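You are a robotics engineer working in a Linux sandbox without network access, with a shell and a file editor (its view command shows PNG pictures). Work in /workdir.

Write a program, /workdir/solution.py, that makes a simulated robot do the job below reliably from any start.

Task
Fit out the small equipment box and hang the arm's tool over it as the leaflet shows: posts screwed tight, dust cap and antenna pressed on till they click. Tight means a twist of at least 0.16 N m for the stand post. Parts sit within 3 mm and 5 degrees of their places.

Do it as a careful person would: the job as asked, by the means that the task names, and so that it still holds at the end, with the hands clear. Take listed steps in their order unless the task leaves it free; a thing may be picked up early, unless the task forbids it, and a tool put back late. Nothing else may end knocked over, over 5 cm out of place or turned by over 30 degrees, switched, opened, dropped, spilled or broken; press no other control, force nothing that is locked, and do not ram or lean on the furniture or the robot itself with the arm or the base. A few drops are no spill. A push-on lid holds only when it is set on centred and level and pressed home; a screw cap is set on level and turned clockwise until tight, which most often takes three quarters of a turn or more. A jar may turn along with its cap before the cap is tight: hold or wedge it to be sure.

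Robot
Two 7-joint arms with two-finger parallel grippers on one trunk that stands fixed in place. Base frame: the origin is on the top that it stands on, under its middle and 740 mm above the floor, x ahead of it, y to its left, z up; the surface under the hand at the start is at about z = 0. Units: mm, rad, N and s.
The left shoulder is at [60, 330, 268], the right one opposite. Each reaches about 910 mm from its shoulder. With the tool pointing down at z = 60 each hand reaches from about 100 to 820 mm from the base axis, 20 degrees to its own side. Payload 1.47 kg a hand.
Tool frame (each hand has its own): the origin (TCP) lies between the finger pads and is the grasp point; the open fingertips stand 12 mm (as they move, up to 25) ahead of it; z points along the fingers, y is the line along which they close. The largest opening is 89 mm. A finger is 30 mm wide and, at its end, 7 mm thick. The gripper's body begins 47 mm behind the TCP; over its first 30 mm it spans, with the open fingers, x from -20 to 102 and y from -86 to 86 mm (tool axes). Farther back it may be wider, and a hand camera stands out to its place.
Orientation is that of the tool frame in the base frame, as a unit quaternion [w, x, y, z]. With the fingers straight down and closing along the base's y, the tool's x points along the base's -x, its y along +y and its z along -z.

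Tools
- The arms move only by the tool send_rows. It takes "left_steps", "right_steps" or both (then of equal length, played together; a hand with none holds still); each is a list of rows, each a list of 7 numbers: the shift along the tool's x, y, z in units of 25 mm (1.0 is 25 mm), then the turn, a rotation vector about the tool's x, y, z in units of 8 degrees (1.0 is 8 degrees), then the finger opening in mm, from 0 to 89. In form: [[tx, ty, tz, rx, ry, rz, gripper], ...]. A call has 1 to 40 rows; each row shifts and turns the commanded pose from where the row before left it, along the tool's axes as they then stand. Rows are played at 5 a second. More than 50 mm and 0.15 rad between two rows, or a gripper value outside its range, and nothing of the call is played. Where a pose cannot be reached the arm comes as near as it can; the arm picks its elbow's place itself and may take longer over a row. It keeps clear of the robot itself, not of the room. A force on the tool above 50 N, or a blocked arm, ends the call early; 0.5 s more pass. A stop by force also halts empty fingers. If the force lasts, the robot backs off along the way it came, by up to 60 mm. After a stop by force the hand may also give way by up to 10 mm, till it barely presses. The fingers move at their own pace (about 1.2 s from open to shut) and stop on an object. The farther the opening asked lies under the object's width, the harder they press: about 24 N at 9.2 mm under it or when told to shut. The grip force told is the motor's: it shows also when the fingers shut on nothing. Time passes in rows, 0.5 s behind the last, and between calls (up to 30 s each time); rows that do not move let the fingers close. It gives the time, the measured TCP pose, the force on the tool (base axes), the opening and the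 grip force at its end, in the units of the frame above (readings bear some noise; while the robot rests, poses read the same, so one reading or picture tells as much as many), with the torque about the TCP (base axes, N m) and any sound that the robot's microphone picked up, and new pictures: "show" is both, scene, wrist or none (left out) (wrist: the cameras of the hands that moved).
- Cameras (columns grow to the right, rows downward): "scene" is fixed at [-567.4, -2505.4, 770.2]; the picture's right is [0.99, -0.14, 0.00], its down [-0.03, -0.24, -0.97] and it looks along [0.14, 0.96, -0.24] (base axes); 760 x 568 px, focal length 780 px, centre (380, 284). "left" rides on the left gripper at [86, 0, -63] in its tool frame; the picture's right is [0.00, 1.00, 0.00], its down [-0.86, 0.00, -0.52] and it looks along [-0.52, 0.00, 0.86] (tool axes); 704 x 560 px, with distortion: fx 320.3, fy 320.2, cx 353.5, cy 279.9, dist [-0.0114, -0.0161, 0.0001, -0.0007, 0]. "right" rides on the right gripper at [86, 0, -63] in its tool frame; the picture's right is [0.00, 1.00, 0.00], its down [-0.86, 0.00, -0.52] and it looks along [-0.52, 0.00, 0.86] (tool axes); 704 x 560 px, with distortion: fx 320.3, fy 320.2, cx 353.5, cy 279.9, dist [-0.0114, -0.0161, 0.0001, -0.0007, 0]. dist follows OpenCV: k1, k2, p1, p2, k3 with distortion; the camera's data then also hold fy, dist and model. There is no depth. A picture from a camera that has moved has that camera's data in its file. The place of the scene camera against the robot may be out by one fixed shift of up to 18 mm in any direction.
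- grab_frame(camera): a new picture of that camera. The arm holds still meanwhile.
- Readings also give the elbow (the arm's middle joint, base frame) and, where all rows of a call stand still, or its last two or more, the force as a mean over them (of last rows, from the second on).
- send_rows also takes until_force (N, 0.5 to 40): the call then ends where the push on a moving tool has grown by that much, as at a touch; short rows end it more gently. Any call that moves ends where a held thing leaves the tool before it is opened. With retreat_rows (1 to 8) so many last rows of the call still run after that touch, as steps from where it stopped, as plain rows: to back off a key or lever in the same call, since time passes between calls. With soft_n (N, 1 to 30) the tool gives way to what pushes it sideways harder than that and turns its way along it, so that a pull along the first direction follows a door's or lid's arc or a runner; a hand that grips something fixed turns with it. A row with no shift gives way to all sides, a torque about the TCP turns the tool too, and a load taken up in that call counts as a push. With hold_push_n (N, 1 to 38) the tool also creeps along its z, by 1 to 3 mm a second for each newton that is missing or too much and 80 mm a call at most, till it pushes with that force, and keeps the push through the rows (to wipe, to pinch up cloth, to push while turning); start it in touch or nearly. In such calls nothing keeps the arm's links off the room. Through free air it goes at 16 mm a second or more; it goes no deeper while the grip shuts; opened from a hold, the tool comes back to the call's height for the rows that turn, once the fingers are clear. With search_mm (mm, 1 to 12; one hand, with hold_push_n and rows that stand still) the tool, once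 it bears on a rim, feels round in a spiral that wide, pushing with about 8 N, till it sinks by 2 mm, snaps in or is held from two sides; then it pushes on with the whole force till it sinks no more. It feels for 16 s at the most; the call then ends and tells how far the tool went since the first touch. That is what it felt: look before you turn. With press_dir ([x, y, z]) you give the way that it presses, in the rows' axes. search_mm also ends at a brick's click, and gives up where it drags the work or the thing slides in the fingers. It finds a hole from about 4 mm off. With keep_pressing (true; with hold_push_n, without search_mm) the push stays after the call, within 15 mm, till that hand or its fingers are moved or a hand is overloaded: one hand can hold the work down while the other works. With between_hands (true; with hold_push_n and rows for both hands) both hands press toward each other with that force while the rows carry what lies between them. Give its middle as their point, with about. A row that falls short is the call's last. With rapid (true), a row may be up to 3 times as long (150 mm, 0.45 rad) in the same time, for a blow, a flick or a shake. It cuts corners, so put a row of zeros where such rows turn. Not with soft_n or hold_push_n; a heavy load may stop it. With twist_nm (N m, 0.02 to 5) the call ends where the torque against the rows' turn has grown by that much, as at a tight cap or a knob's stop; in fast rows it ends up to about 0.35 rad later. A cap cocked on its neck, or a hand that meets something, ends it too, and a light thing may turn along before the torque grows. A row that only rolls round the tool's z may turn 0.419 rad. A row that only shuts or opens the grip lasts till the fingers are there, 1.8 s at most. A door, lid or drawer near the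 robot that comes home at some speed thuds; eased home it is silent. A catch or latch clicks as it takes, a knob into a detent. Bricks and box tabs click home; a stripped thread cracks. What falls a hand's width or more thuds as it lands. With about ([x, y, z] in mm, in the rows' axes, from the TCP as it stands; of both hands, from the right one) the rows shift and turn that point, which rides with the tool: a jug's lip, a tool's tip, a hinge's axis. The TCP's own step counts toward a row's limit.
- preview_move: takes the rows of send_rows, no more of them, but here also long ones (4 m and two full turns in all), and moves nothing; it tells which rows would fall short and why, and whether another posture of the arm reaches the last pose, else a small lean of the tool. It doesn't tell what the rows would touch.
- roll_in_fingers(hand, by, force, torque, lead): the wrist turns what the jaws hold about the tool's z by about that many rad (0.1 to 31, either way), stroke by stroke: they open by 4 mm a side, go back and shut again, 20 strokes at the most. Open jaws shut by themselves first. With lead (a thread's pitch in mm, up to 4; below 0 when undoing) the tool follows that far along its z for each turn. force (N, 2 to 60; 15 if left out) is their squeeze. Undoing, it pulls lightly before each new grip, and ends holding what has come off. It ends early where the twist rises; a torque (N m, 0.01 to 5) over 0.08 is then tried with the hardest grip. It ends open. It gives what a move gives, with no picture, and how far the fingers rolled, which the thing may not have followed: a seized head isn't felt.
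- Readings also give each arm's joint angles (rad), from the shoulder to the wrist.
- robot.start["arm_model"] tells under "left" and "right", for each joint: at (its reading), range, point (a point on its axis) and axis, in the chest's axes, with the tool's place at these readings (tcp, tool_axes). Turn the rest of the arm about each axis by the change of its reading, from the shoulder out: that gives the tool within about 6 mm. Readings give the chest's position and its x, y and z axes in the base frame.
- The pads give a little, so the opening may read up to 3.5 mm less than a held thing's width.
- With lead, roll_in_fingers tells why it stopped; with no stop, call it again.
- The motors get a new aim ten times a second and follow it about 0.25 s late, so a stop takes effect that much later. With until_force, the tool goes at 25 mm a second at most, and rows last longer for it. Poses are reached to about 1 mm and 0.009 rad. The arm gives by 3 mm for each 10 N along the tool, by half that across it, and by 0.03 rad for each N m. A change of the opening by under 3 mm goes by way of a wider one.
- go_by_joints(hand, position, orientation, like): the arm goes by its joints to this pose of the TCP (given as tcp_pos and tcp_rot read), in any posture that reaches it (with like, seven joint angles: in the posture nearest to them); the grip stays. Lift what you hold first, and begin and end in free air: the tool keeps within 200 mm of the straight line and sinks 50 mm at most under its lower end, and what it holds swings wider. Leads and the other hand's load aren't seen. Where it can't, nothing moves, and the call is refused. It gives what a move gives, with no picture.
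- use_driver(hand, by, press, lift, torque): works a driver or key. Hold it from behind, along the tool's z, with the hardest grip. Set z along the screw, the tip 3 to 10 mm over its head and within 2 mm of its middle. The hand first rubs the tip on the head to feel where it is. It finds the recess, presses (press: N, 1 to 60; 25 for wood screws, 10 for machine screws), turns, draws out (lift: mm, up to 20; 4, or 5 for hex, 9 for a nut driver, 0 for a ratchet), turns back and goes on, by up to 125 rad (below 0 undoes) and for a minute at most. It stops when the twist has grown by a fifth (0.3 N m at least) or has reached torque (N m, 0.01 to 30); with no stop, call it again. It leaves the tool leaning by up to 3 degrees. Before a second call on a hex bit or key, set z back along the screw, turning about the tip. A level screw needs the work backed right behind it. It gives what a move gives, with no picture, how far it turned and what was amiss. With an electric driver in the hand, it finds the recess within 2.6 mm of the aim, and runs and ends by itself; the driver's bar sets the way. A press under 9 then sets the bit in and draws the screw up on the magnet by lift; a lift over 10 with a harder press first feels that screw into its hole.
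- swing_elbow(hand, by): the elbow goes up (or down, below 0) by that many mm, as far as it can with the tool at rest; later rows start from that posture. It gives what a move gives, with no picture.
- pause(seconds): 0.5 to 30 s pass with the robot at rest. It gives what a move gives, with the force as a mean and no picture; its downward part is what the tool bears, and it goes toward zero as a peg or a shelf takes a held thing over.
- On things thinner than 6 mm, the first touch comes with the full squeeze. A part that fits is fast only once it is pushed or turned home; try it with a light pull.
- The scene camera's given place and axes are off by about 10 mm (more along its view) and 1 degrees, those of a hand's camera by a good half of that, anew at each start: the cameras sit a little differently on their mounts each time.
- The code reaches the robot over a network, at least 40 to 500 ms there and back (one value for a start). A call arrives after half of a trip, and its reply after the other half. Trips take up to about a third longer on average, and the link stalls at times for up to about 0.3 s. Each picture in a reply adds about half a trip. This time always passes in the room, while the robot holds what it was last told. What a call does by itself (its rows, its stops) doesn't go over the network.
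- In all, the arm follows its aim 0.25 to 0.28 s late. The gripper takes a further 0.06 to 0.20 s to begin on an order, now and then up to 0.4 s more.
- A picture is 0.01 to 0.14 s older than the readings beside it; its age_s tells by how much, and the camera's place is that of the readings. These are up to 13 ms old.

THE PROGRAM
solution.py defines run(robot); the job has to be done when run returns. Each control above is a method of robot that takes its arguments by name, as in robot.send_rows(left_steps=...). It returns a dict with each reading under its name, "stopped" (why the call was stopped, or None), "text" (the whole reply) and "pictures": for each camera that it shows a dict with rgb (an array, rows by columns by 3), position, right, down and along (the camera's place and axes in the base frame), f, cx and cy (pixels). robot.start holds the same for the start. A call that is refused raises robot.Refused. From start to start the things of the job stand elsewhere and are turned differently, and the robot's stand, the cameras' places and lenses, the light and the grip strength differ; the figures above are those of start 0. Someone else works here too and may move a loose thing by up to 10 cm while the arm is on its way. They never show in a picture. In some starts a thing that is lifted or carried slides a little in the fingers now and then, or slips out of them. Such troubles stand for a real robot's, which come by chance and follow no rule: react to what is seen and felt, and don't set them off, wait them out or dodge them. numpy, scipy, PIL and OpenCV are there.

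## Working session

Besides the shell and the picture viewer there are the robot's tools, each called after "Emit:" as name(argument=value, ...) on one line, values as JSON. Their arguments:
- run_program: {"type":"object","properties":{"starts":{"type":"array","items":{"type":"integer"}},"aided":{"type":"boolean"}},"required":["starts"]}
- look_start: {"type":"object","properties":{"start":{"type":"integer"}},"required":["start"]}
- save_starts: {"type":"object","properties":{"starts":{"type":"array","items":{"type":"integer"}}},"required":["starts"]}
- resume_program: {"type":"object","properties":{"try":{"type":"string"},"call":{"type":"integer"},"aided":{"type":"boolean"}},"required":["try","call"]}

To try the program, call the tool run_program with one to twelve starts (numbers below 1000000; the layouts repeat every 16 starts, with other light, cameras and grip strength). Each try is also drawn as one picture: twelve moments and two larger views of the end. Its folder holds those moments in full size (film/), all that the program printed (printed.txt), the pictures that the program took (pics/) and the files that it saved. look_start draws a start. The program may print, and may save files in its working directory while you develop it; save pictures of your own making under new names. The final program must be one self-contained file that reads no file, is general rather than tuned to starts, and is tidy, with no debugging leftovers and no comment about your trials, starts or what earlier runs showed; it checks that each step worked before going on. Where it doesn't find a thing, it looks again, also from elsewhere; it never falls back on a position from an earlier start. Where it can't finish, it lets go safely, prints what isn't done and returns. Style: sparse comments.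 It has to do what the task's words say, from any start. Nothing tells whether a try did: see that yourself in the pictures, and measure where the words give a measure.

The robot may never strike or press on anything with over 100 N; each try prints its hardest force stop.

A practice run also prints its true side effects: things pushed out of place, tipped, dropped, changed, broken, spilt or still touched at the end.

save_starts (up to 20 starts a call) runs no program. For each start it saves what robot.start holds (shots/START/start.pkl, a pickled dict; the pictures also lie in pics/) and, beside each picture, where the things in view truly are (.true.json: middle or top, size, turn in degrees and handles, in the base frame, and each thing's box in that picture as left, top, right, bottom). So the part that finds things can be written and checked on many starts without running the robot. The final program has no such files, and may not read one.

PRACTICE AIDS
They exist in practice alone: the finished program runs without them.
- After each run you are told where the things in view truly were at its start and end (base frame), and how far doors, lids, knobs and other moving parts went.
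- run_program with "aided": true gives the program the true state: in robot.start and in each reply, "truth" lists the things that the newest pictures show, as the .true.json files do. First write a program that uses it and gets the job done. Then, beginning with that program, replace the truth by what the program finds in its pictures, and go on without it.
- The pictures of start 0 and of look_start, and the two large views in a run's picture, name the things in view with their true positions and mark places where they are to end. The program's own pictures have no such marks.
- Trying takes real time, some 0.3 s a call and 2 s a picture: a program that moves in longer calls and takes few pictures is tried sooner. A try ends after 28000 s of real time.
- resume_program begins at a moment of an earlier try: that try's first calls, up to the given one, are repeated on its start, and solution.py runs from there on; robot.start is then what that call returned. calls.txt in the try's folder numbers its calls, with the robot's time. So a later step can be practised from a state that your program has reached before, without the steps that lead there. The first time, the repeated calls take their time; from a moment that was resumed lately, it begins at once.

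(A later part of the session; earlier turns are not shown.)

```bash
cd /workdir; cat src/50_plan.py src/60_hand.py
```

```text
# ---------------------------------------------------------------- ways to hold things

class Grasp:
    """The TCP's pose in a thing's frame, the thing's width there, and how much the grasp is to be avoided.

    A grasp that is not exact will do to set a thing down elsewhere, but not to fit it.
    """

    def __init__(self, pose, width, cost, exact=True):
        self.pose, self.width, self.cost, self.exact = pose, round(width), cost, exact
        self.opening = self.width + 10


# where a thing is gripped: the spot, the line between the pads, the width, how far up the pads it lies, a cost
HOLDS = {"post": [((0, 0, 88), Y, 26.4, 14, 0)],
         "antenna": [((0, 0, 70), Y, 10.3, 16, 0), ((0, 0, 30), Y, 15.4, 6, 4)],
         "cap": [((0, 0, 11), Y, 25, 8, 0), ((0, 0, 15), Y, 25, 4, 4)],
         "round nest": [((0, 0, 20), Y, 50, 13, 0)],
         "oblong nest": [((0, 0, 20), Y, 44.6, 13, 0), ((0, 0, 20), X, 76.6, 13, 2)],
         "bridge": [((0, 0, 7), Y, 55.7, 4.5, 0), ((40, 0, 7), Y, 55.7, 4.5, 3), ((-40, 0, 7), Y, 55.7, 4.5, 3),
                    ((66, 0, 7), X, 74, 4.5, 4), ((-66, 0, 7), X, 74, 4.5, 4)],
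         "tool": [((0, 0, 116), apply(turn(Z, yaw), Y), 43.2, 12, 0) for yaw in range(0, 180, 30)],
         "pin": [((0, 0, 11), Y, 16, 6, 0)]}
# more such places, which serve only to move a fallen thing or turn it over
SPARE_HOLDS = {"post": [((0, 0, 58), Y, 26, 10, 1), ((0, 0, 15), Y, 26, 10, 8)],
               "antenna": [((0, 0, 10), Y, 15.4, 4, 8), ((0, 0, 88), Y, 9.5, 3, 10)],
               "cap": [((0, 0, 4), Y, 25, 4, 4), ((0, 0, 10), Z, 20, 6, 4)],
               "round nest": [((0, 0, 27), Z, 54, 10, 6)],
               "oblong nest": [((22, 0, 27), Z, 54, 10, 8)],
               "tool": [((0, 0, 74), Y, 33.6, 12, 3), ((0, 0, 74), X, 55.4, 12, 3)],
               "pin": [((0, 0, -10), Y, 5.6, 4, 8), ((0, 0, 4), Y, 16, 4, 8)]}


def skewed_pin_grasps():
    skin = PIN.skin(1.5)
    for tilt, skew, side in itertools.product((-105, -90, -75, 75, 90, 105),
                                              (-80, -70, -40, -20, 20, 40, 70, 80, 90), (0, -5, 5)):
        pose = shift(z=11 * (abs(skew) < 45)) @ turn(Y, tilt) @ DOWN @ turn(Z, skew) @ shift(side)
        x, y, _ = apply(inverse(pose), skin).T
        low, high = y[np.abs(x) < 15].min(), y[np.abs(x) < 15].max()
        for depth in (6, 4):
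            cost = 8 + abs(abs(tilt) - 90) / 10 + abs(side) / 3 + 12 / depth + (45 - abs(abs(skew) - 45)) / 8
            yield Grasp(pose @ shift(0, (low + high) / 2, depth - fingertip(high - low)), high - low, cost, False)


@lru_cache(None)
def grasps(name):
    """All grasps of a kind of thing, the best first."""
    shape, found = KINDS[name].shape, list(skewed_pin_grasps()) if name == "pin" else []
    for k, (spot, across, width, best, cost) in enumerate(HOLDS[name] + SPARE_HOLDS.get(name, [])):
        axes = turn(X, 90) if across[2] else turn(Z, heading(across) - 90)
        tips = np.array([(x, 0, fingertip(width)) for x in (-15, 15)])
        depths = {best} | {depth for depth in (10, 6, 4) if depth < best - 1}
        tilts = (0,) if across[2] and not KINDS[name].symmetry else range(-165, 181, 15)
        for tilt, depth, side in itertools.product(tilts, depths, (0, -8, 8, -11, 11)):
            pose = frame(spot) @ axes @ turn(Y, tilt) @ DOWN @ shift(side, 0, depth - fingertip(width))
            slant = min(abs(tilt), abs(abs(tilt) - 90) + 30) / 10
            blind = 4 * (apply(pose, MOUNT[:3, 3])[2] < spot[2] - 1)
            exact = k < len(HOLDS[name]) and (tilt == side == 0 if name == "post" else abs(tilt) <= 120)
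            grasp = Grasp(pose, width, cost + slant + blind + (side / 8) ** 4 + 12 / depth - 12 / best, exact)
            on_flange = name == "tool" and spot[2] > 103.5 > apply(pose, tips)[:, 2].min()
            if not on_flange and shape.distance(apply(pose, hand_skin(grasp.opening, 8))).min() > 3:
                found.append(grasp)
    return sorted(found, key=lambda grasp: grasp.cost)


class Thing:
    """A thing and its pose, which follows the thing that it stands on."""

    def __init__(self, kind):
        self.kind, self.name, self.lost = kind, kind.name, True
        self.base = self.local = self.seat = None

    def put(self, pose, base=None):
        self.base, self.local, self.lost = base, inverse(base.pose) @ pose if base else pose, False

    def rides(self, other):
        return self is other or bool(self.base and self.base.rides(other))

    @property
    def pose(self):
        return self.base.pose @ self.local if self.base else self.local

    @property
    def middle(self):
        return apply(self.pose, self.kind.shape.middle)


class Stance:
    """How a hand stands to take a thing up or set it down, with the postures behind and above it."""

    BACK = 80

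    def __init__(self, hand, grasp, spin, pose, postures, cost):
        self.hand, self.grasp, self.spin, self.pose, self.cost = hand, grasp, spin, pose, cost
        self.at, self.behind, self.above = postures


Plan = namedtuple("Plan", "take leave goal cost")


# ---------------------------------------------------------------- keeping clear

class Bench:
    """What stands where, and how the arms get about between it."""

    MARGIN = 30
    WALLS = [(Shape(block(300, 400, -100, 1500)), shift(x, side * y))
             for x, y in ((-430, 800), (-150, 1170)) for side in (1, -1)]

    def __init__(self, hands):
        self.hands, self.things, self.table = hands, [], None
        self.random = np.random.default_rng(0)
        self.fixed = POLE + [hand.foot for hand in hands]

    def solids(self, *but):
        return [(thing.kind.shape, thing.pose) for thing in self.things if not thing.lost and thing not in but]

    def the(self, name):
        return next(thing for thing in self.things if thing.name == name)

    def goal(self, seat):
        return self.the(seat.base).pose @ seat.pose

    def open_seats(self):
        return [seat for seat in SEATS if not any(thing.seat is seat for thing in self.things)]

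    def loose(self, name):
        return [thing for thing in self.things if thing.name == name and not thing.seat]

    def riders(self, base):
        return [thing for thing in self.things if thing.rides(base)]

    def robot_room(self, hand, q, points, parked):
        """How far an arm keeps from the things, and it and the hand's points from where the robot won't go."""
        other = self.hands[1 - self.hands.index(hand)]
        balls, n = hand.balls(q), hand.UPPER
        upper, lower = balls[:, :n], balls[:, n:]
        arm = np.minimum(clearance(lower, self.solids(hand.load), 90), lower[..., 2]) - hand.GIRTHS[n:]
        points = np.concatenate([points, lower], 1)
        girths = np.r_[np.zeros(points.shape[1] - len(arm[0])), hand.GIRTHS[n:]]
        own = (np.linalg.norm(points[:, :, None] - upper[:, None], axis=3) - hand.GIRTHS[:n]).min(2)
        own = np.minimum(own, clearance(points, [hand.foot], 110)) - 12
        own[:, -len(arm[0]):-4] = np.inf
        apart = clearance(points, other.body(tuple(other.parked if parked else other.joints)), 140) - 48
        robot = np.minimum(np.minimum(own, apart), clearance(points, POLE + self.WALLS, 90)) - girths
        return np.minimum(arm.min(1), robot.min(1))

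    def spins(self, thing, grasp, pose):
        """The turns of a thing about its axis, at this pose, that leave room for a hand that holds it so."""
        spins = spins_by(thing.kind.symmetry or (15 if lean(pose) < 45 else 7.5))
        targets, skin = pose @ spins @ grasp.pose, hand_skin(grasp.width, 8)
        use = (np.abs(targets[:, 2, 1]) < (0.2 if thing.name == "pin" else 0.45)) & (targets[:, 2, 2] < 0.1)
        use[use] = (apply(targets[use], skin)[..., 2] > np.where(skin[:, 2] < -35, 20, 1.2)).all(1)
        if use.any():
            use[use] = clearance(apply(targets[use], skin), self.solids(thing) + self.fixed, 3).min(1) > 1.5
        return spins[use]

    def stance(self, hand, thing, grasp, pose, rise, limit):
        """The best stance cheaper than the limit for holding a thing that stands at this pose."""
        solids, spins = self.solids(thing) + self.fixed, self.spins(thing, grasp, pose)
        if not len(spins):
            return None
        targets = pose @ spins @ grasp.pose
        shut, wide = hand_skin(grasp.width, 8), hand_skin(grasp.opening, 6)
        postures, strains = hand.postures(targets)
        strains += np.array([[15 * abs(target[2, 1]) + hand.doubt(target)] for target in targets])
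        which, coarse = np.nonzero(strains < limit)[0], hand_skin(grasp.opening, 20)
        if not len(which):
            return None
        postures, strains = postures[strains < limit], strains[strains < limit]
        floors = strains + crowded(self.robot_room(hand, postures, apply(targets[which], coarse), True), 6, 30)
        best, crowding = None, {}
        for k in np.argsort(floors):
            i = which[k]
            if floors[k] >= limit:
                break
            backs = targets[i] @ [shift(z=-d) for d in (0, 12, 25, 50, Stance.BACK)]
            rises = [shift(z=d) for d in np.linspace(0, rise, 4)] @ targets[i]
            if i not in crowding:
                points = np.vstack([*apply(backs, wide), *apply(rises, shut)])
                touches = clearance(points, solids, 2).min() < 1.5
                crowding[i] = np.inf if touches else crowded(clearance(points + 10 * Z, solids, 12).min(), 1, 12)
            if floors[k] + crowding[i] >= limit:
                continue
            ends = np.array([targets[i], backs[-1], rises[-1]])
            q, strain = hand.solve(ends, postures[k])
            if np.abs(q - q[0]).max() < 1 and strain.max() < np.inf:
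                room = self.robot_room(hand, q, apply(ends, coarse), True).min()
                cost = strains[k] + strain.max() - strain[0] + crowding[i] + crowded(room, 6, 30)
                if cost < limit:
                    best, limit = Stance(hand, grasp, spins[i], targets[i], q, cost), cost
        return best

    def plan(self, thing, source, goals, rise, limit, exact=True):
        """The cheapest way to take a thing up at the source and set it down at one of the goals (pose, cost)."""
        best = None
        for grasp in grasps(thing.name) if goals else ():
            if limit - grasp.cost - min(cost for _, cost in goals) < 1 + limit / 5:
                break
            if exact and not grasp.exact or not len(self.spins(thing, grasp, source)):
                continue
            roomy = [goal for goal in goals if len(self.spins(thing, grasp, goal[0]))]
            for hand in self.hands if roomy else ():
                take = self.stance(hand, thing, grasp, source, LIFT, limit - grasp.cost)
                for goal, cost in roomy if take else ():
                    cost += grasp.cost + take.cost
                    leave = cost < limit and self.stance(hand, thing, grasp, goal, rise, limit - cost)
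                    if leave:
                        limit = cost + leave.cost
                        best = Plan(take, leave, goal, limit)
        return best

    def direct(self, thing, source, seat, limit):
        return self.plan(thing, source, [(self.goal(seat), 0)], seat.rise, limit)

    def free_places(self, thing, rest):
        """Roomy spots on the table, near the thing and within easy reach; for each, its poses there, resting so."""
        kind = thing.kind
        spots = np.mgrid[200:601:20, -560:561:20, 0:1].reshape(3, -1).T.astype(float)
        spots = spots[clearance(spots, [self.table], 1) < -80 - kind.shape.radius]
        room = clearance(spots + 20 * Z, self.solids(thing) + self.fixed, 85 + kind.shape.radius)
        reach = np.min([np.linalg.norm(spots - hand.foot[1][:3, 3], axis=1) for hand in self.hands], 0)
        merit = room - 0.1 * np.linalg.norm(spots - thing.middle, axis=1) - 0.3 * np.abs(reach - 350)
        merit[room < min(45 + kind.shape.radius, 20 + room.max() / 1.5)] = -np.inf
        yaws = range(0, 360 if lean(rest) > 1 else kind.symmetry or 1, 90)
        rest = frame(-apply(rest, kind.shape.middle) * (1, 1, 0)) @ rest
        for _ in range(4):
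            if merit.max() > -np.inf:
                spot = spots[merit.argmax()]
                merit[np.linalg.norm(spots - spot, axis=1) < 200] = -np.inf
                yield [frame(spot) @ turn(Z, yaw) @ rest for yaw in yaws]

    def relay(self, thing, seat, limit, later):
        """A way to set the thing down elsewhere, from where it goes to its seat on the bench as it is later."""
        for poses in self.free_places(thing, thing.kind.rest):
            onward = [(pose, later.direct(thing, pose, seat, min(limit - 1, 14))) for pose in poses]
            plan = self.plan(thing, thing.pose, [(pose, way.cost) for pose, way in onward if way], LIFT, limit, False)
            if plan:
                return plan
        return None

    def landings(self, thing):
        """Free places for a thing, spot by spot and the most upright first, and how far it may drop into them."""
        rests = sorted((rest for rest in (thing.kind.rest, *thing.kind.falls) if lean(rest) < 100), key=lean)
        for drop, rest in itertools.product((0, 6), rests):
            if lean(rest) > 45 or not drop:
                yield from ((poses, drop) for poses in self.free_places(thing, rest))

    def righting(self, thing, seat):
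        """A way to set a fallen thing down in the open, on its side if need be, from where it can be taken further."""
        def onward(pose):
            stands = [(frame(pose[:3, 3] * (1, 1, 0)) @ turn(Z, yaw), 4) for yaw in range(0, 180, 45)]
            stands = stands if lean(pose) > 45 > lean(thing.kind.rest) else []
            return self.direct(thing, pose, seat, 20) or self.plan(thing, pose, stands, LIFT, 24, False)

        for poses, drop in self.landings(thing):
            if self.plan(thing, thing.pose, [(up(pose, drop), 0) for pose in poses], LIFT, 60, False):
                ways = [(up(pose, drop), onward(pose)) for pose in poses]
                plan = self.plan(thing, thing.pose, [(pose, way.cost) for pose, way in ways if way], LIFT, 80, False)
                if plan:
                    return plan._replace(goal=up(plan.goal, -drop))
        return None

    def room(self, hand, way, parked=False):
        """The least room along straight moves of the joints through these postures."""
        q = np.vstack([np.linspace(a, b, 2 + int(np.abs(b - a).max() / 0.07)) for a, b in zip(way, way[1:])])
        points = apply(hand.forward(q)[0], hand.skin)
        things = clearance(points, self.solids(hand.load), self.MARGIN).min()
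        spare = self.robot_room(hand, q, points, parked).min()
        return min(things, points[..., 2].min(), self.MARGIN * (spare - 2) / 6)

    def shaft(self, hand, q):
        """Postures one above the other from this one up, as far as the way is clear."""
        way, need = [q], min(self.room(hand, [q, q]) - 3, 5)
        pose = hand.forward(q[None])[0]
        while pose[0, 2, 3] < 460:
            pose = shift(z=40) @ pose
            (above,), (strain,) = hand.solve(pose, way[-1])
            if strain == np.inf or np.abs(above - way[-1]).max() > 0.6 or self.room(hand, [way[-1], above]) < need:
                break
            way.append(above)
        return way

    def route(self, hand, goal, detour=False):
        """Postures that lead the arm to the goal: up, across with room to spare, and down."""
        start = hand.joints
        if not detour and self.room(hand, [start, goal]) >= self.MARGIN:
            return [start, goal]
        shafts = self.shaft(hand, start), self.shaft(hand, goal)
        heights = [hand.forward(np.array(shaft))[0][:, 2, 3] for shaft in shafts]
        levels = [*np.arange(min(h[0] for h in heights) + 20, 480, 40), np.inf]
        for level in [self.random.choice(levels)] if detour else levels:
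            ends = [s[:1 + min((h < level).sum(), len(s) - 1)] for s, h in zip(shafts, heights)]
            up, down = ([*end[:-1:3], end[-1]] for end in ends)
            if not detour and self.room(hand, [up[-1], down[-1]]) >= self.MARGIN:
                return up + down[::-1]
        across = self.detour(hand, up[-1], down[-1])
        return across and up[:-1] + across + down[-2::-1]

    def detour(self, hand, start, goal):
        """A way between two postures, found by branching out from both of them at random."""
        need = min(self.MARGIN, *(self.room(hand, [q, q]) - 3 for q in (start, goal)))
        random, trees = self.random, ([[start]], [[goal]])

        def closest(tree, q):
            return min(tree, key=lambda way: np.linalg.norm(way[-1] - q) + 0.5 * len(way))

        for k in range(600):
            spread = min(0.2 + k / 100, 1.2) * np.array([1, 1, 0.3, 1, 1, 1, 1])
            via = start + random.uniform(0.1, 0.9) * (goal - start) + random.uniform(-spread, spread)
            via = np.clip(via, hand.low + 0.4, hand.high - 0.4)
            if abs(via[5]) < 0.5 or via[3] < 0.7 or self.room(hand, [via, via]) < need:
                continue
            ways = [closest(tree, via) for tree in trees]
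            clear = [self.room(hand, [way[-1], via]) >= need for way in ways]
            if all(clear):
                return ways[0] + [via] + ways[1][::-1]
            for tree, way in itertools.compress(zip(trees, ways), clear):
                tree.append(way + [via])
        return None

    def follow(self, hand, q):
        for attempt in range(8):
            way = self.route(hand, q, attempt > 0)
            if way and all(hand.swing(a, b) for a, b in zip(way, way[1:])):
                return
            if not way and attempt > 1:
                break
        raise Blocked(f"the {hand.name} arm found no way")

    def park(self, hand):
        if np.abs(hand.joints - hand.parked).max() > 0.3:
            self.follow(hand, hand.parked)

    def travel(self, hand, q):
        """Takes a hand to a posture, with the other one out of the way."""
        self.park(self.hands[1 - self.hands.index(hand)])
        self.follow(hand, q)


LIFT, EASY = 60, 12


@lru_cache(None)
def spins_by(step):
    return np.array([turn(Z, angle) for angle in np.arange(0, 360, step)])


def crowded(room, least, ample):
    """The cost of having so little room."""
    return np.where(room < least, np.inf, 8 * (np.maximum(ample - room, 0) / (ample - least)) ** 2)


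# ---------------------------------------------------------------- working a hand

HOP = 0.4  # rad; with a load, longer moves by the joints are refused where the wrist is nearly straight


class Trouble(Exception):
    """Something did not go as planned; the step may be tried again."""


class Blocked(Trouble):
    """An arm could not get where it was sent."""


class Changed(Trouble):
    """Things no longer stand as the plan had them."""


class Hopeless(Exception):
    """The job cannot go on."""


class Link:
    """The robot's controls, its last reply, and whether the last thing heard was a part snapping home."""

    def __init__(self, robot):
        self.robot, self.reading, self.snapped = robot, robot.start, False

    def call(self, control, **arguments):
        reply = getattr(self.robot, control)(**arguments)
        for sound in re.findall("snap|click|pop", " ".join(re.findall("heard:.*", reply.get("text", "")))):
            self.snapped = sound != "pop"
        if "left_tcp_pos" in reply:
            self.reading = reply
        return reply


class Hand(Arm):
    """An arm with its gripper and camera, what it was last told, and what it holds."""

    def __init__(self, link, name):
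        super().__init__(link.reading, name)
        self.link, self.camera, self.failed = link, Camera(), []
        self.side = np.sign(self.points[0, 1])
        self.aim, self.opening = self.pose, 89
        self.load = self.grasp = None
        self.parked = self.posture(shift(390, 520 * self.side, 400) @ turn(Z, 120 * self.side) @ DOWN)

    def read(self, key):
        return self.link.reading[f"{self.name}_{key}"]

    @property
    def pose(self):
        w, x, y, z = self.read("tcp_rot")
        return frame(self.read("tcp_pos"), Rotation.from_quat([x, y, z, w]).as_matrix())

    @property
    def joints(self):
        return np.array(self.read("joint angles"))

    @property
    def width(self):
        return min(max(round(self.read("grip_width")), 0), 89)

    @property
    def load_pose(self):
        return self.pose @ inverse(self.grasp.pose)

    @property
    def skin(self):
        """Points on the hand and on what it holds."""
        points = hand_skin(self.width, 15)
        if self.load:
            points = np.vstack([points, apply(inverse(self.grasp.pose), self.load.kind.shape.skin(15))])
        return points

    def posture(self, pose):
        (postures,), (strains,) = self.postures(pose[None])
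        return postures[strains.argmin()] if strains.min() < np.inf else None

    def doubt(self, pose):
        """A cost for poses near those that this hand has failed at."""
        gaps = (gap(pose, other) for other in self.failed)
        return sum(2 + 10 * (angle < 20) for distance, angle in gaps if distance < 30)

    def look(self):
        view = View(self.link.call("grab_frame", camera=self.name)["pictures"][self.name], self.camera, POLE)
        self.camera.places.append(apply(inverse(self.pose), view.told[:3, 3]))
        view.robot_parts = POLE + [(gripper(self.width), view.hand_pose)]
        return view

    def send(self, rows, **options):
        return self.link.call("send_rows", **{f"{self.name}_steps": rows}, show="none", **options)

    def grip(self, opening):
        self.opening = min(opening, 89)
        self.send([[0, 0, 0, 0, 0, 0, self.opening]])

    def check_load(self):
        """Follows the load, and tells if it has left the fingers."""
        if not self.load:
            return
        self.load.put(self.load_pose)
        if abs(self.width - self.grasp.width) > 3:
            self.grip(0)
            if self.width < 4:
                thing, self.load = self.load, None
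                thing.lost = True
                raise Trouble(f"the {thing.name} slipped out of the fingers")
            self.grasp = Grasp(self.grasp.pose, self.width, self.grasp.cost, self.grasp.exact)

    def line(self, *poses, step=25, **options):
        """Goes straight through these poses; tells whether it got to the last."""
        rows, last = [], self.aim
        for pose in poses:
            distance, angle = gap(last, pose)
            n = max(1, math.ceil(distance / step), math.ceil(angle / 6))
            twist = rotvec(last[:3, :3].T @ pose[:3, :3]) / n
            for k in range(n):
                axes = last[:3, :3] @ Rotation.from_rotvec(twist * k).as_matrix()
                move = axes.T @ (pose[:3, 3] - last[:3, 3]) / n
                rows.append([*(move / 25).tolist(), *(np.degrees(twist) / 8).tolist(), self.opening])
            last = pose
        replies = (self.send(rows[k:k + 40], **options) for k in range(0, len(rows), 40))
        arrived = not any(reply["stopped"] or "out of reach" in reply["text"] for reply in replies)
        self.aim = last if arrived else self.pose
        self.check_load()
        return arrived

    def feel(self, *poses, step=10, force=5):
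        """Goes from pose to pose until it touches something, making up for the error seen at each."""
        lag = np.zeros(3)
        for pose in poses:
            if not self.line(shift(*lag) @ pose, step=step, until_force=force):
                return False
            lag = np.clip(lag + 0.7 * (pose - self.pose)[:3, 3], -2.5, 2.5)
        return True

    def press(self, force, **options):
        """Pushes straight down with so many newtons, and then eases any sideways strain."""
        self.send([[0, 0, 0, 0, 0, 0, self.opening]] * 4, hold_push_n=force,
                  press_dir=(-self.pose[2, :3]).tolist(), **options)
        self.aim = self.pose
        self.check_load()
        for _ in range(3):
            strain = np.multiply(self.read("wrist_force"), (1, 1, 0))
            if np.linalg.norm(strain) > 4:
                self.line(shift(*0.2 * strain) @ self.aim)
                self.aim = self.pose

    def roll(self, by, **options):
        reply = self.link.call("roll_in_fingers", hand=self.name, by=by, force=30,
                               lead=math.copysign(PITCH, by), **options)
        self.aim, self.opening = self.pose, self.width
        return reply["text"]

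    def twist(self, torque):
        """Turns what the fingers grip slowly clockwise; tells whether it resists with this torque."""
        self.grip(0)
        reply = self.send([[0, 0, 0, 0, 0, 0.2, 0]] * 30, twist_nm=torque)
        self.aim = self.pose
        return "torque grew" in (reply["stopped"] or "") or self.read("moment")[2] > 0.85 * torque

    def by_joints(self, pose, q):
        x, y, z, w = Rotation.from_matrix(pose[:3, :3]).as_quat().tolist()
        try:
            self.link.call("go_by_joints", hand=self.name, position=pose[:3, 3].tolist(),
                           orientation=[w, x, y, z], like=q.tolist())
        except self.link.robot.Refused:
            return False
        self.aim = pose if gap(self.pose, pose)[0] < 10 else self.pose
        return True

    def swing(self, start, q):
        """Follows a straight move of the joints, in parts where the arm would stray; tells whether it got there."""
        stride = math.inf if not self.load else 3 * HOP if min(start[5], q[5]) > 0.5 else HOP
        path = self.forward(np.linspace(start, q, 9))[0]
        places, size = path[:, :3, 3], np.abs(q - start).max()
        stray = np.linalg.norm(places - np.linspace(places[0], places[-1], 9), axis=1).max()
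        whole = size < stride and stray < 140 and places[:, 2].min() > places[[0, -1], 2].min() - 30
        if not (whole and self.by_joints(path[-1], q)):
            if size > HOP:
                via = max((start + s * (q - start) for s in (0.5, 0.4, 0.6)), key=lambda v: min(abs(v[5]), 0.4))
                return self.swing(start, via) and self.swing(via, q)
            self.line(*path[2::2])
        stopped = self.link.reading["stopped"]
        self.check_load()
        if stopped:
            raise Blocked(f"the {self.name} arm was stopped on its way")
        return gap(self.pose, path[-1])[0] < 10 and np.abs(self.joints - q).max() < 1.2
```

```bash
cd /workdir; cat src/70_scout.py; cat dev/wrap.py
```

```text
# ---------------------------------------------------------------- looking

# the left camera's places for a survey of the bench, with the hand's heading and lean
SURVEY = (((520, 400, 470), 90, 20), ((540, 330, 480), 170, 5), ((420, 110, 480), 180, 20),
          ((330, 130, 450), 140, -5), ((230, 110, 470), 230, 20), ((260, 480, 470), 200, 15),
          ((330, 300, 470), 290, 0))
STOCK = ("box", "leaflet", "peg block", "cradle", "post", "post", "antenna", "bridge", "tool",
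         "round nest", "oblong nest", "cap", "pin", "pin")
# how well pictures bear out a pose that is wrong, that may be right, that is right, and that cannot be bettered
BELIED, LIKELY, SURE, CLEAR = 0.18, 0.33, 0.45, 0.7


def around(thing, margin):
    reach = thing.kind.shape.radius + margin
    return thing.middle[:2] - reach, thing.middle[:2] + reach


class Scout:
    """Finds out with the hands' cameras what stands where."""

    def __init__(self, bench):
        self.bench, self.hands = bench, bench.hands

    def others(self, thing):
        return self.bench.solids(*self.bench.riders(thing)) + self.bench.fixed

    def look_from(self, stops):
        views = []
        for hand, q in stops:
            try:
                if q is not None:
                    self.bench.travel(hand, q)
                    views.append(hand.look())
            except Blocked:
                continue
        return views

    def survey(self, aside=np.eye(4)):
        return self.look_from(
            (hand, hand.posture(shift(x, y * hand.side, z) @ turn(Z, yaw * hand.side) @ aside @ turn(Y, tilt)
                                @ DOWN @ frame(-MOUNT[:3, 3])))
            for hand in self.hands for (x, y, z), yaw, tilt in SURVEY)

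    def viewpoints(self, spot, count, blockers, distance=290):
        """Hands and postures that see a spot from well spread sides."""
        poses = np.array([frame(spot) @ turn(Z, yaw) @ turn(Y, tilt) @ DOWN @ shift(50, 0, -distance)
                          for tilt in (10, -10, 30) for yaw in range(0, 360, 45)])
        options, chosen = [], []
        for hand in self.hands:
            for pose, postures, strains in zip(poses, *hand.postures(poses)):
                q, eye = postures[strains.argmin()], apply(pose, MOUNT[:3, 3])
                if strains.min() < 4 and self.bench.room(hand, [q, q], True) >= Bench.MARGIN:
                    blocked = hidden(spot + np.array([[0, 0, 5]]), eye, blockers, 0)[0]
                    options.append((strains.min() + 3 * blocked + 3 * bool(hand.load), hand, q, eye))

        def cost(option):
            strain, hand, _, eye = option
            return strain + sum(max(4 - np.linalg.norm(eye - e) / 40, 0) + 0.5 * (h is not hand)
                                for _, h, _, e in chosen)

        while options and len(chosen) < count:
            chosen.append(options.pop(int(np.argmin([cost(option) for option in options]))))
        return sorted(((hand, q) for _, hand, q, _ in chosen), key=lambda stop: (stop[0].name, stop[1][6]))

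    def take_stock(self):
        for hand in self.hands:
            hand.line(up(hand.aim, max(410 - hand.aim[2, 3], 0)), step=40)
        views = self.survey()
        calibrate(views)
        for hand in self.hands:
            balance(hand.camera, [view for view in views if view.camera is hand.camera])
        self.bench.things = [Thing(KINDS[name]) for name in STOCK]
        votes = Votes(views)
        self.bench.table = votes.table()
        for thing in self.bench.things:
            self.locate(thing, votes)
        self.comb()

    def candidates(self, thing, votes):
        """Scores and poses of a thing, and what it would stand on, the likeliest places first."""
        kind, others, views = thing.kind, self.others(thing), votes.views
        box, block = self.bench.the("box"), self.bench.the("peg block")
        if thing.base and not thing.lost:
            yield *settle(kind, thing.pose, views, others, 4, thing.rides(box)), thing.base
        if kind.name in ("post", "antenna") and not block.lost:
            poses = [block.pose @ shift(*peg, 26) for peg in PEGS]
            free = [T for T in poses if clearance(apply(T, [(0, 0, 30)]), others, 10)[0] > 5]
            yield *max((settle(kind, T, views, others, 1.5) for T in free), key=first), block
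        for seat in self.bench.open_seats():
            base = self.bench.the(seat.base)
            if seat.name == kind.name and thing.local is not None and base.rides(box) and not box.lost:
                poses = (up(self.bench.goal(seat), height) for height in (3, 11))
                yield *max((settle(kind, T, views, others, 5, True) for T in poses), key=first), base
        yield *self.lying_at(0, kind, votes, others), None
        for base, height in ((box, LID), (block, 26)):
            if kind.name in HOLDS and not base.lost:
                yield *self.lying_at(height, kind, votes, others), base
        if kind.name in HOLDS and thing.local is not None and votes.patch is not BENCH:
            for base, height in ((None, 0), (box, LID)):
                found = (find(kind, up(pose, height), votes, others, True) for pose in kind.leanings())
                score, pose = max(found, key=first)
                yield score - 0.08, pose, base

    @staticmethod
    def lying_at(height, kind, votes, others):
        best = find(kind, up(kind.rest, height), votes, others)
        for fall in kind.falls if best[0] < CLEAR else ():
            score, pose = find(kind, up(fall, height), votes, others, True)
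            if score:
                afloat = abs(kind.lowest(pose) - height)
                best = max(best, (score - 0.05 - 0.03 * max(afloat - 3, 0), pose), key=first)
        return best

    def locate(self, thing, votes):
        best = 0.0, None, None
        for found in self.candidates(thing, votes):
            best = max(best, found, key=first)
            if best[0] > SURE:
                break
        thing.lost = best[0] < LIKELY
        if not thing.lost:
            thing.put(*best[1:])

    def belied(self, thing, views):
        """Whether pictures show a loose thing's place well, but not the thing."""
        if thing.lost or thing.seat or any(hand.load is thing for hand in self.hands):
            return False
        score, shown = match(thing.kind.shape, thing.pose, views, self.bench.solids(thing) + self.bench.fixed)
        return score < BELIED and shown > 0.35

    def review(self, views, patch, wanted=None):
        """Locates anew what is lost or has been moved."""
        votes = Votes(views, patch)
        for thing in self.bench.things:
            if thing is wanted or thing.lost or self.belied(thing, views):
                self.locate(thing, votes)

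    def comb(self):
        """Looks over the whole bench again, from other places each time, until all is found."""
        things = self.bench.things
        for aside in (shift(20, 0, -20) @ turn(Z, 25), shift(-20, 0, -40) @ turn(Z, -25)):
            if any(thing.lost for thing in things):
                self.review(self.survey(aside), BENCH)
        for thing in [thing for thing in things if thing.lost]:
            if thing.name not in ("leaflet", "cradle"):
                raise Hopeless(f"the {thing.name} is nowhere to be seen")
            things.remove(thing)

    def search_round(self, thing):
        """Finds a thing anew around where it last was."""
        spot = thing.middle * (1, 1, thing.rides(self.bench.the("box")))
        views = self.look_from(self.viewpoints(spot, 5, self.others(thing)))
        self.review(views, around(thing, 200), thing)

    def refit(self, thing, view, size=5):
        """Corrects a loose thing's pose from a close picture; tells how well that bears it out."""
        score, pose = settle(thing.kind, thing.pose, [view], self.others(thing), size)
        if score < CLEAR and not thing.base:
            farther = find(thing.kind, thing.pose, Votes([view], around(thing, 110)), self.others(thing))
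            if farther[0] > max(score + 0.1, SURE):
                score, pose = farther
        if score > LIKELY:
            thing.put(pose, thing.base)
        return score

    def confirm(self, thing, view):
        """Corrects the well known pose of a thing and what is fitted to it: a little, unless it has clearly changed."""
        kind, pose, others = thing.kind, thing.pose, self.others(thing)
        group = Group([(part.kind.shape, inverse(pose) @ part.pose)
                       for part in self.bench.riders(thing) if not part.lost])
        kept = polish(group, pose, [view], others, freedom(kind, pose, 0.15))
        moved = seek(group, pose, [view], others, freedom(kind, pose, 5))
        moved = polish(group, moved, [view], others, freedom(kind, pose, 3))
        (score, shown), (gain, _) = (match(group, T, [view], others) for T in (kept, moved))
        if max(score, gain) > LIKELY:
            thing.put(moved if gain > score + 0.12 else kept, thing.base)
        return max(score, gain) > BELIED or shown < 0.05

    def refit_load(self, hand, view):
        """Corrects how a thing sits in the fingers: a little, unless it has clearly slid or swung about the pads."""
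        tool, grasp, shape = view.hand_pose, hand.grasp, hand.load.kind.shape
        pose, across = tool @ inverse(grasp.pose), tool[:3, 1]
        pads = apply(tool, (0, 0, fingertip(grasp.width) - 7))

        def moves(T, swing):
            middle = apply(T, shape.middle)
            away = unit(middle - view.eye)
            slides = np.c_[[0.3 * across, 1.5 * np.cross(across, away), away], np.zeros((3, 3))]
            swings = [2 * np.r_[np.cross(across, middle - pads) * math.radians(1), across]]
            spins = [np.r_[0, 0, 0, T[:3, 2]]] * (hand.load.name == "tool")
            return np.vstack([slides, *swings, *spins]) if swing else slides

        def fitted(angle, swing, reach):
            T = nudged(pose, np.r_[0, 0, 0, angle * across], pads)
            T = polish(shape, seek(shape, T, [view], [], reach * moves(T, swing)), [view], [], moves(T, swing))
            return match(shape, T, [view], [])[0] - 0.002 * gap(T, pose)[1], T

        fit = polish(shape, pose, [view], [], moves(pose, False) * [[1], [0.3], [0.1]])
        best = match(shape, fit, [view], [])[0], fit
        wide = [(0, False, 12)] + [(angle, True, 6) for angle in range(-60, 61, 10)]
        for tries, gain in (([(0, False, 4)], 0.12), ([(0, True, 4)], 0.11), (wide, 0.15)):
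            found = max((fitted(*way) for way in tries), key=first)
            if found[0] > max(best[0] + gain, LIKELY):
                best = found
        if best[0] > LIKELY:
            hand.grasp = Grasp(inverse(best[1]) @ tool, grasp.width, grasp.cost, grasp.exact)
            hand.load.put(best[1])
        return best[0]

    def seated(self, thing, pose, views):
        """Whether pictures show a thing at its seat, neither beside nor above it. Notes where it is."""
        kind, others, fits = thing.kind, self.bench.solids(thing) + self.bench.fixed, []
        play = 2.5 if kind.name == "tool" else 1
        for height in (0, 5, 10, 15):
            T = seek(kind.shape, up(pose, height), views, others, freedom(kind, pose, play))
            T = polish(kind.shape, T, views, others, freedom(kind, pose, play / 5))
            astray = max(gap(T, up(pose, height))[0] - 1.5 * play, 0)
            fits.append((match(kind.shape, T, views, others)[0] - 0.1 * astray - 0.03 * bool(height), height, T))
        score, height, T = max(fits, key=first)
        thing.put(T, thing.base)
        return score > LIKELY and not height


# ======== development wrapper
import pickle, time, traceback, os
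np.set_printoptions(suppress=True, precision=1, linewidth=250)
def log(*a, end='\n'):
    with open('log.txt', 'a') as f: f.write(' '.join(str(x) for x in a) + end)
def sv(v): return '(' + ' '.join(f'{x:.1f}'.replace('-0.0', '0').replace('.0', '') for x in v) + ')'
def ps(T):
    return 'None' if T is None else f"{sv(T[:3,3])} y{heading(T[:3,0]):.0f} l{lean(T):.0f}"
def dif(A, B):
    r = np.degrees(rotvec(B[:3,:3]@A[:3,:3].T))
    return sv(B[:3,3]-A[:3,3]) + ('/' + sv(r) if np.abs(r).max() > 0.25 else '')
class Spy:
    def __init__(s, robot): s.r = robot; s.start = robot.start; s.Refused = robot.Refused; s.n = OFFSET; s.truth = None; s.pics = 0; s.clock = 0
    def __getattr__(s, name):
        def f(**k):
            s.n += 1
            h = k.get('hand') or k.get('camera') or ('left' if 'left_steps' in k else 'right')
            try: r = getattr(s.r, name)(**k)
            except s.r.Refused as e:
                s.n -= 1; log(f'! #{s.n} {name} {h} REFUSED {str(e)[:20]}', sv(k.get('position', [])), sv(k.get('like', [])), 'from', sv(JOB[0].link.reading[h + '_joint angles'])); raise
            if r.get('truth'): s.truth = r['truth']
            if name in ('grab_frame', 'preview_move'): return r
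            s.clock = r['clock']
            extra = [l[:130] for l in r['text'].split('\n') if l and not l.startswith(('left_', 'right_', 'clock', 'chest', 'head', 'left joints', 'right joints'))]
            if r['stopped'] and not any(r['stopped'][:40] in l for l in extra): extra.append('STOP:' + r['stopped'][:130])
            extra = ['TOUCH' if 'as much as was asked' in l else l for l in extra]
            opts = {a: b for a, b in k.items() if a in ('hold_push_n', 'search_mm', 'by', 'twist_nm')}
            odd = name == 'go_by_joints' and np.abs(np.subtract(r[h+'_joint angles'], k['like'])).max() > 0.6
            mark = '!' if 'search_mm' in k or odd or any(w in ' '.join(extra) for w in ('reach', 'blocked', 'force', 'left the', 'thud', 'pop', 'crack')) else '-' if extra or opts else '.'
            log(f"{mark} #{s.n} {name[:4]} {h[0]} t{r['clock']:.0f} {sv(r[h+'_tcp_pos'])} F{sv(r[h+'_wrist_force'])} w{r[h+'_grip_width']}", opts or '', *extra,
                *(['q', sv(r[h+'_joint angles']), sv(k['like'])] if odd else []))
            return r
        return f
def patch(cls, name):
    def deco(g):
        old = getattr(cls, name)
        setattr(cls, name, lambda self, *a, **k: g(old, self, *a, **k))
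    return deco
def dump_things(T): return [(t.kind.name, None if t.local is None else t.pose, t.base and T.index(t.base)) for t in T]
@patch(Hand, 'look')
def _(old, self):
    v = old(self); r = self.link.robot; r.pics += 1; v.name = f'{r.pics:03d}{self.name[0]}'
    cv2.imwrite(f'v{v.name}.png', v.rgb[:, :, ::-1]); T = JOB[0].bench.things
    pickle.dump(dict(told=v.told, focal=v.focal, centre=v.centre, dist=v.dist, width=self.width, fix=self.camera.fix, wood=self.camera.wood, mount=self.camera.mount[:3, 3], truth=r.truth, pose=self.pose, aim=self.aim,
                     load=self.load and T.index(self.load), grasp=self.load and self.grasp.pose, things=dump_things(T)), open(f'v{v.name}.pk', 'wb'))
    return v
def true_error(thing):
    tr = [t for t in JOB[0].link.robot.truth or [] if t['name'].endswith(thing.name)]
    if not tr or thing.lost: return ''
    t = min(tr, key=lambda t: np.linalg.norm(t['centre'] - thing.middle)); e = t['centre'] - thing.middle
    return f"{'TRUE!' if np.abs(e).max() > 2.2 else 'true'}{sv(e)}" + (f" y{t['yaw']:.0f}" if thing.kind.symmetry else '') + (f" tilt{t['tilt']}" if t['tilt'] else '')
@patch(Hand, 'swing')
def _(old, self, a, q):
    ok = old(self, a, q); d = np.abs(self.joints - q).max()
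    if not ok or d > 0.6: log('!', 'swing', self.name, ok, 'load' if self.load else '', sv(a), '->', sv(q), 'got', sv(self.joints))
    return ok
@patch(Scout, 'refit')
def _(old, self, thing, view, *a):
    before = thing.pose; s = old(self, thing, view, *a)
    log('!' if s < SURE - .05 or gap(before, thing.pose)[0] > 2 else '-', f'{view.name} refit {thing.name} {s:.2f} by {dif(before, thing.pose)} {true_error(thing)}'); return s
@patch(Scout, 'confirm')
def _(old, self, thing, view):
    before = thing.pose; s = old(self, thing, view)
    log('!' if not s or gap(before, thing.pose)[0] > 1.5 else '.', f'{view.name} confirm {thing.name} {s} by {dif(before, thing.pose)} {true_error(thing)}'); return s
@patch(Scout, 'seated')
def _(old, self, thing, pose, views):
    s = old(self, thing, pose, views)
    log('-' if s else '!', f'{views[0].name} seated {thing.name} {s} {match(thing.kind.shape, thing.pose, views, self.bench.solids(thing))[0]:.2f} {dif(pose, thing.pose)} {true_error(thing)}'); return s
@patch(Scout, 'refit_load')
def _(old, self, hand, view):
    g = hand.grasp.pose; s = old(self, hand, view); now = inverse(hand.grasp.pose); m = hand.load.kind.shape.middle; d = apply(now, m) - apply(inverse(g), m)
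    log('!' if np.abs(d).max() > 1.5 or gap(g, hand.grasp.pose)[1] > 1 or s < LIKELY else '-', f'{view.name} inhand {s:.2f} (was {match(hand.load.kind.shape, view.hand_pose @ inverse(g), [view], [])[0]:.2f}) {sv(d)}/{np.degrees(rotvec(now[:3,:3] @ g[:3,:3]))[1]:.1f} {true_error(hand.load)}'); return s
@patch(Scout, 'candidates')
def _(old, self, thing, votes):
    thing.scores = []
    for c in old(self, thing, votes): thing.scores.append(round(float(c[0]), 2)); yield c
@patch(Scout, 'locate')
def _(old, self, thing, votes):
    t = time.process_time(); again = thing.local is not None; old(self, thing, votes)
    log('!' if again or max(thing.scores) < SURE else '.', f'locate {thing.name} {thing.scores}', 'LOST' if thing.lost else ps(thing.pose), thing.base.name if thing.base else '', true_error(thing) if again else '', f'{time.process_time()-t:.0f}s')
@patch(Job, 'carry')
def _(old, self, thing, p, seat=None):
    log('+', f'carry {thing.name} {ps(thing.pose)} {p.take.hand.name} tilt {180-lean(p.take.grasp.pose):.0f} w{p.take.grasp.width} cost {p.take.grasp.cost:.1f}+{p.take.cost:.1f}+{p.leave.cost:.1f}', '' if seat else f'VIA {ps(p.goal)}', 'flip' * int(min(p.take.at[5], p.leave.at[5]) < 0), f'#{self.link.robot.n} cpu {time.process_time():.0f}')
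    return old(self, thing, p, seat)
@patch(Scout, 'take_stock')
def _(old, self):
    if os.path.exists(RESUME):
        S = pickle.load(open(RESUME, 'rb'))
        for h, (fix, wood, *pl) in zip(self.hands, S['cams']): h.camera.fix, h.camera.wood = fix, wood; h.opening = h.width; h.camera.places = pl[0] if pl else [MOUNT[:3, 3]] * 7
        T = self.bench.things = [Thing(KINDS[n]) for n, p, b in S['things']]
        for t, (n, p, b) in zip(T, S['things']): t.put(p)
        for t, (n, p, b) in zip(T, S['things']):
            if b is not None: t.put(p, T[b])
        row, P = S.get('table') or ((0, 0, -900, 900, 300, 400, 0), shift(350)); self.bench.table = Shape((row, '')), P
        for i, j in S['done']: T[i].seat = SEATS[j]
        return
    old(self); save('S')
@patch(Job, 'free_pins')
def _(old, self):
    if not RESUME or RESUME.endswith('S.pk'): old(self)
def save(j):
    J = JOB[0]; T = J.bench.things
    pickle.dump(dict(call=J.link.robot.n, table=(J.bench.table[0].rows[0], J.bench.table[1]), cams=[(h.camera.fix, h.camera.wood, h.camera.places) for h in J.hands], things=dump_things(T), done=[(i, SEATS.index(t.seat)) for i, t in enumerate(T) if t.seat]), open(f'state{j}.pk', 'wb'))
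    log('.', f'STEP {j} after call #{J.link.robot.n}')
@patch(Job, 'fit')
def _(old, self, seat):
    save(SEATS.index(seat)); return old(self, seat)
for _cls in (Trouble, Hopeless):
    def _tinit(self, *a): log('! TROUBLE', type(self).__name__, *a); Exception.__init__(self, *a)
    _cls.__init__ = _tinit
@patch(Job, '__init__')
def _(old, self, robot):
    JOB[:] = [self]; old(self, robot)
@patch(Job, 'finish')
def _(old, self):
    save('E'); old(self); log('+ OPEN', [s.name for s in self.bench.open_seats()])
JOB, RESUME, OFFSET = [], '', 0
_run = run
def run(robot):
    global OFFSET
    t = time.time()
    if RESUME: OFFSET = pickle.load(open(RESUME, 'rb')).get('call', 0)
    if 'arm_model' not in robot.start: robot.start['arm_model'] = pickle.load(open(os.path.dirname(RESUME) + '/start.pk', 'rb'))['arm_model']
    pickle.dump({k: v for k, v in robot.start.items() if k != 'pictures'}, open('start.pk', 'wb'))
    spy = Spy(robot)
    try: _run(spy)
    except BaseException: log('! CRASH', ' | '.join(traceback.format_exc().split('\n')[-8:])); print(traceback.format_exc()[-300:])
    log(f'+ END sim {spy.clock:.0f}s real {time.time()-t:.0f}s cpu {time.process_time():.0f}s calls {spy.n} pics {spy.pics}')
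def watchdog(seconds=4500):
    import signal, threading
    def late():
        log('! WATCHDOG'); os._exit(3)
    t = threading.Timer(seconds, late); t.daemon = True; t.start()
_wrapped = run
def run(robot):
    watchdog(); _wrapped(robot)
```

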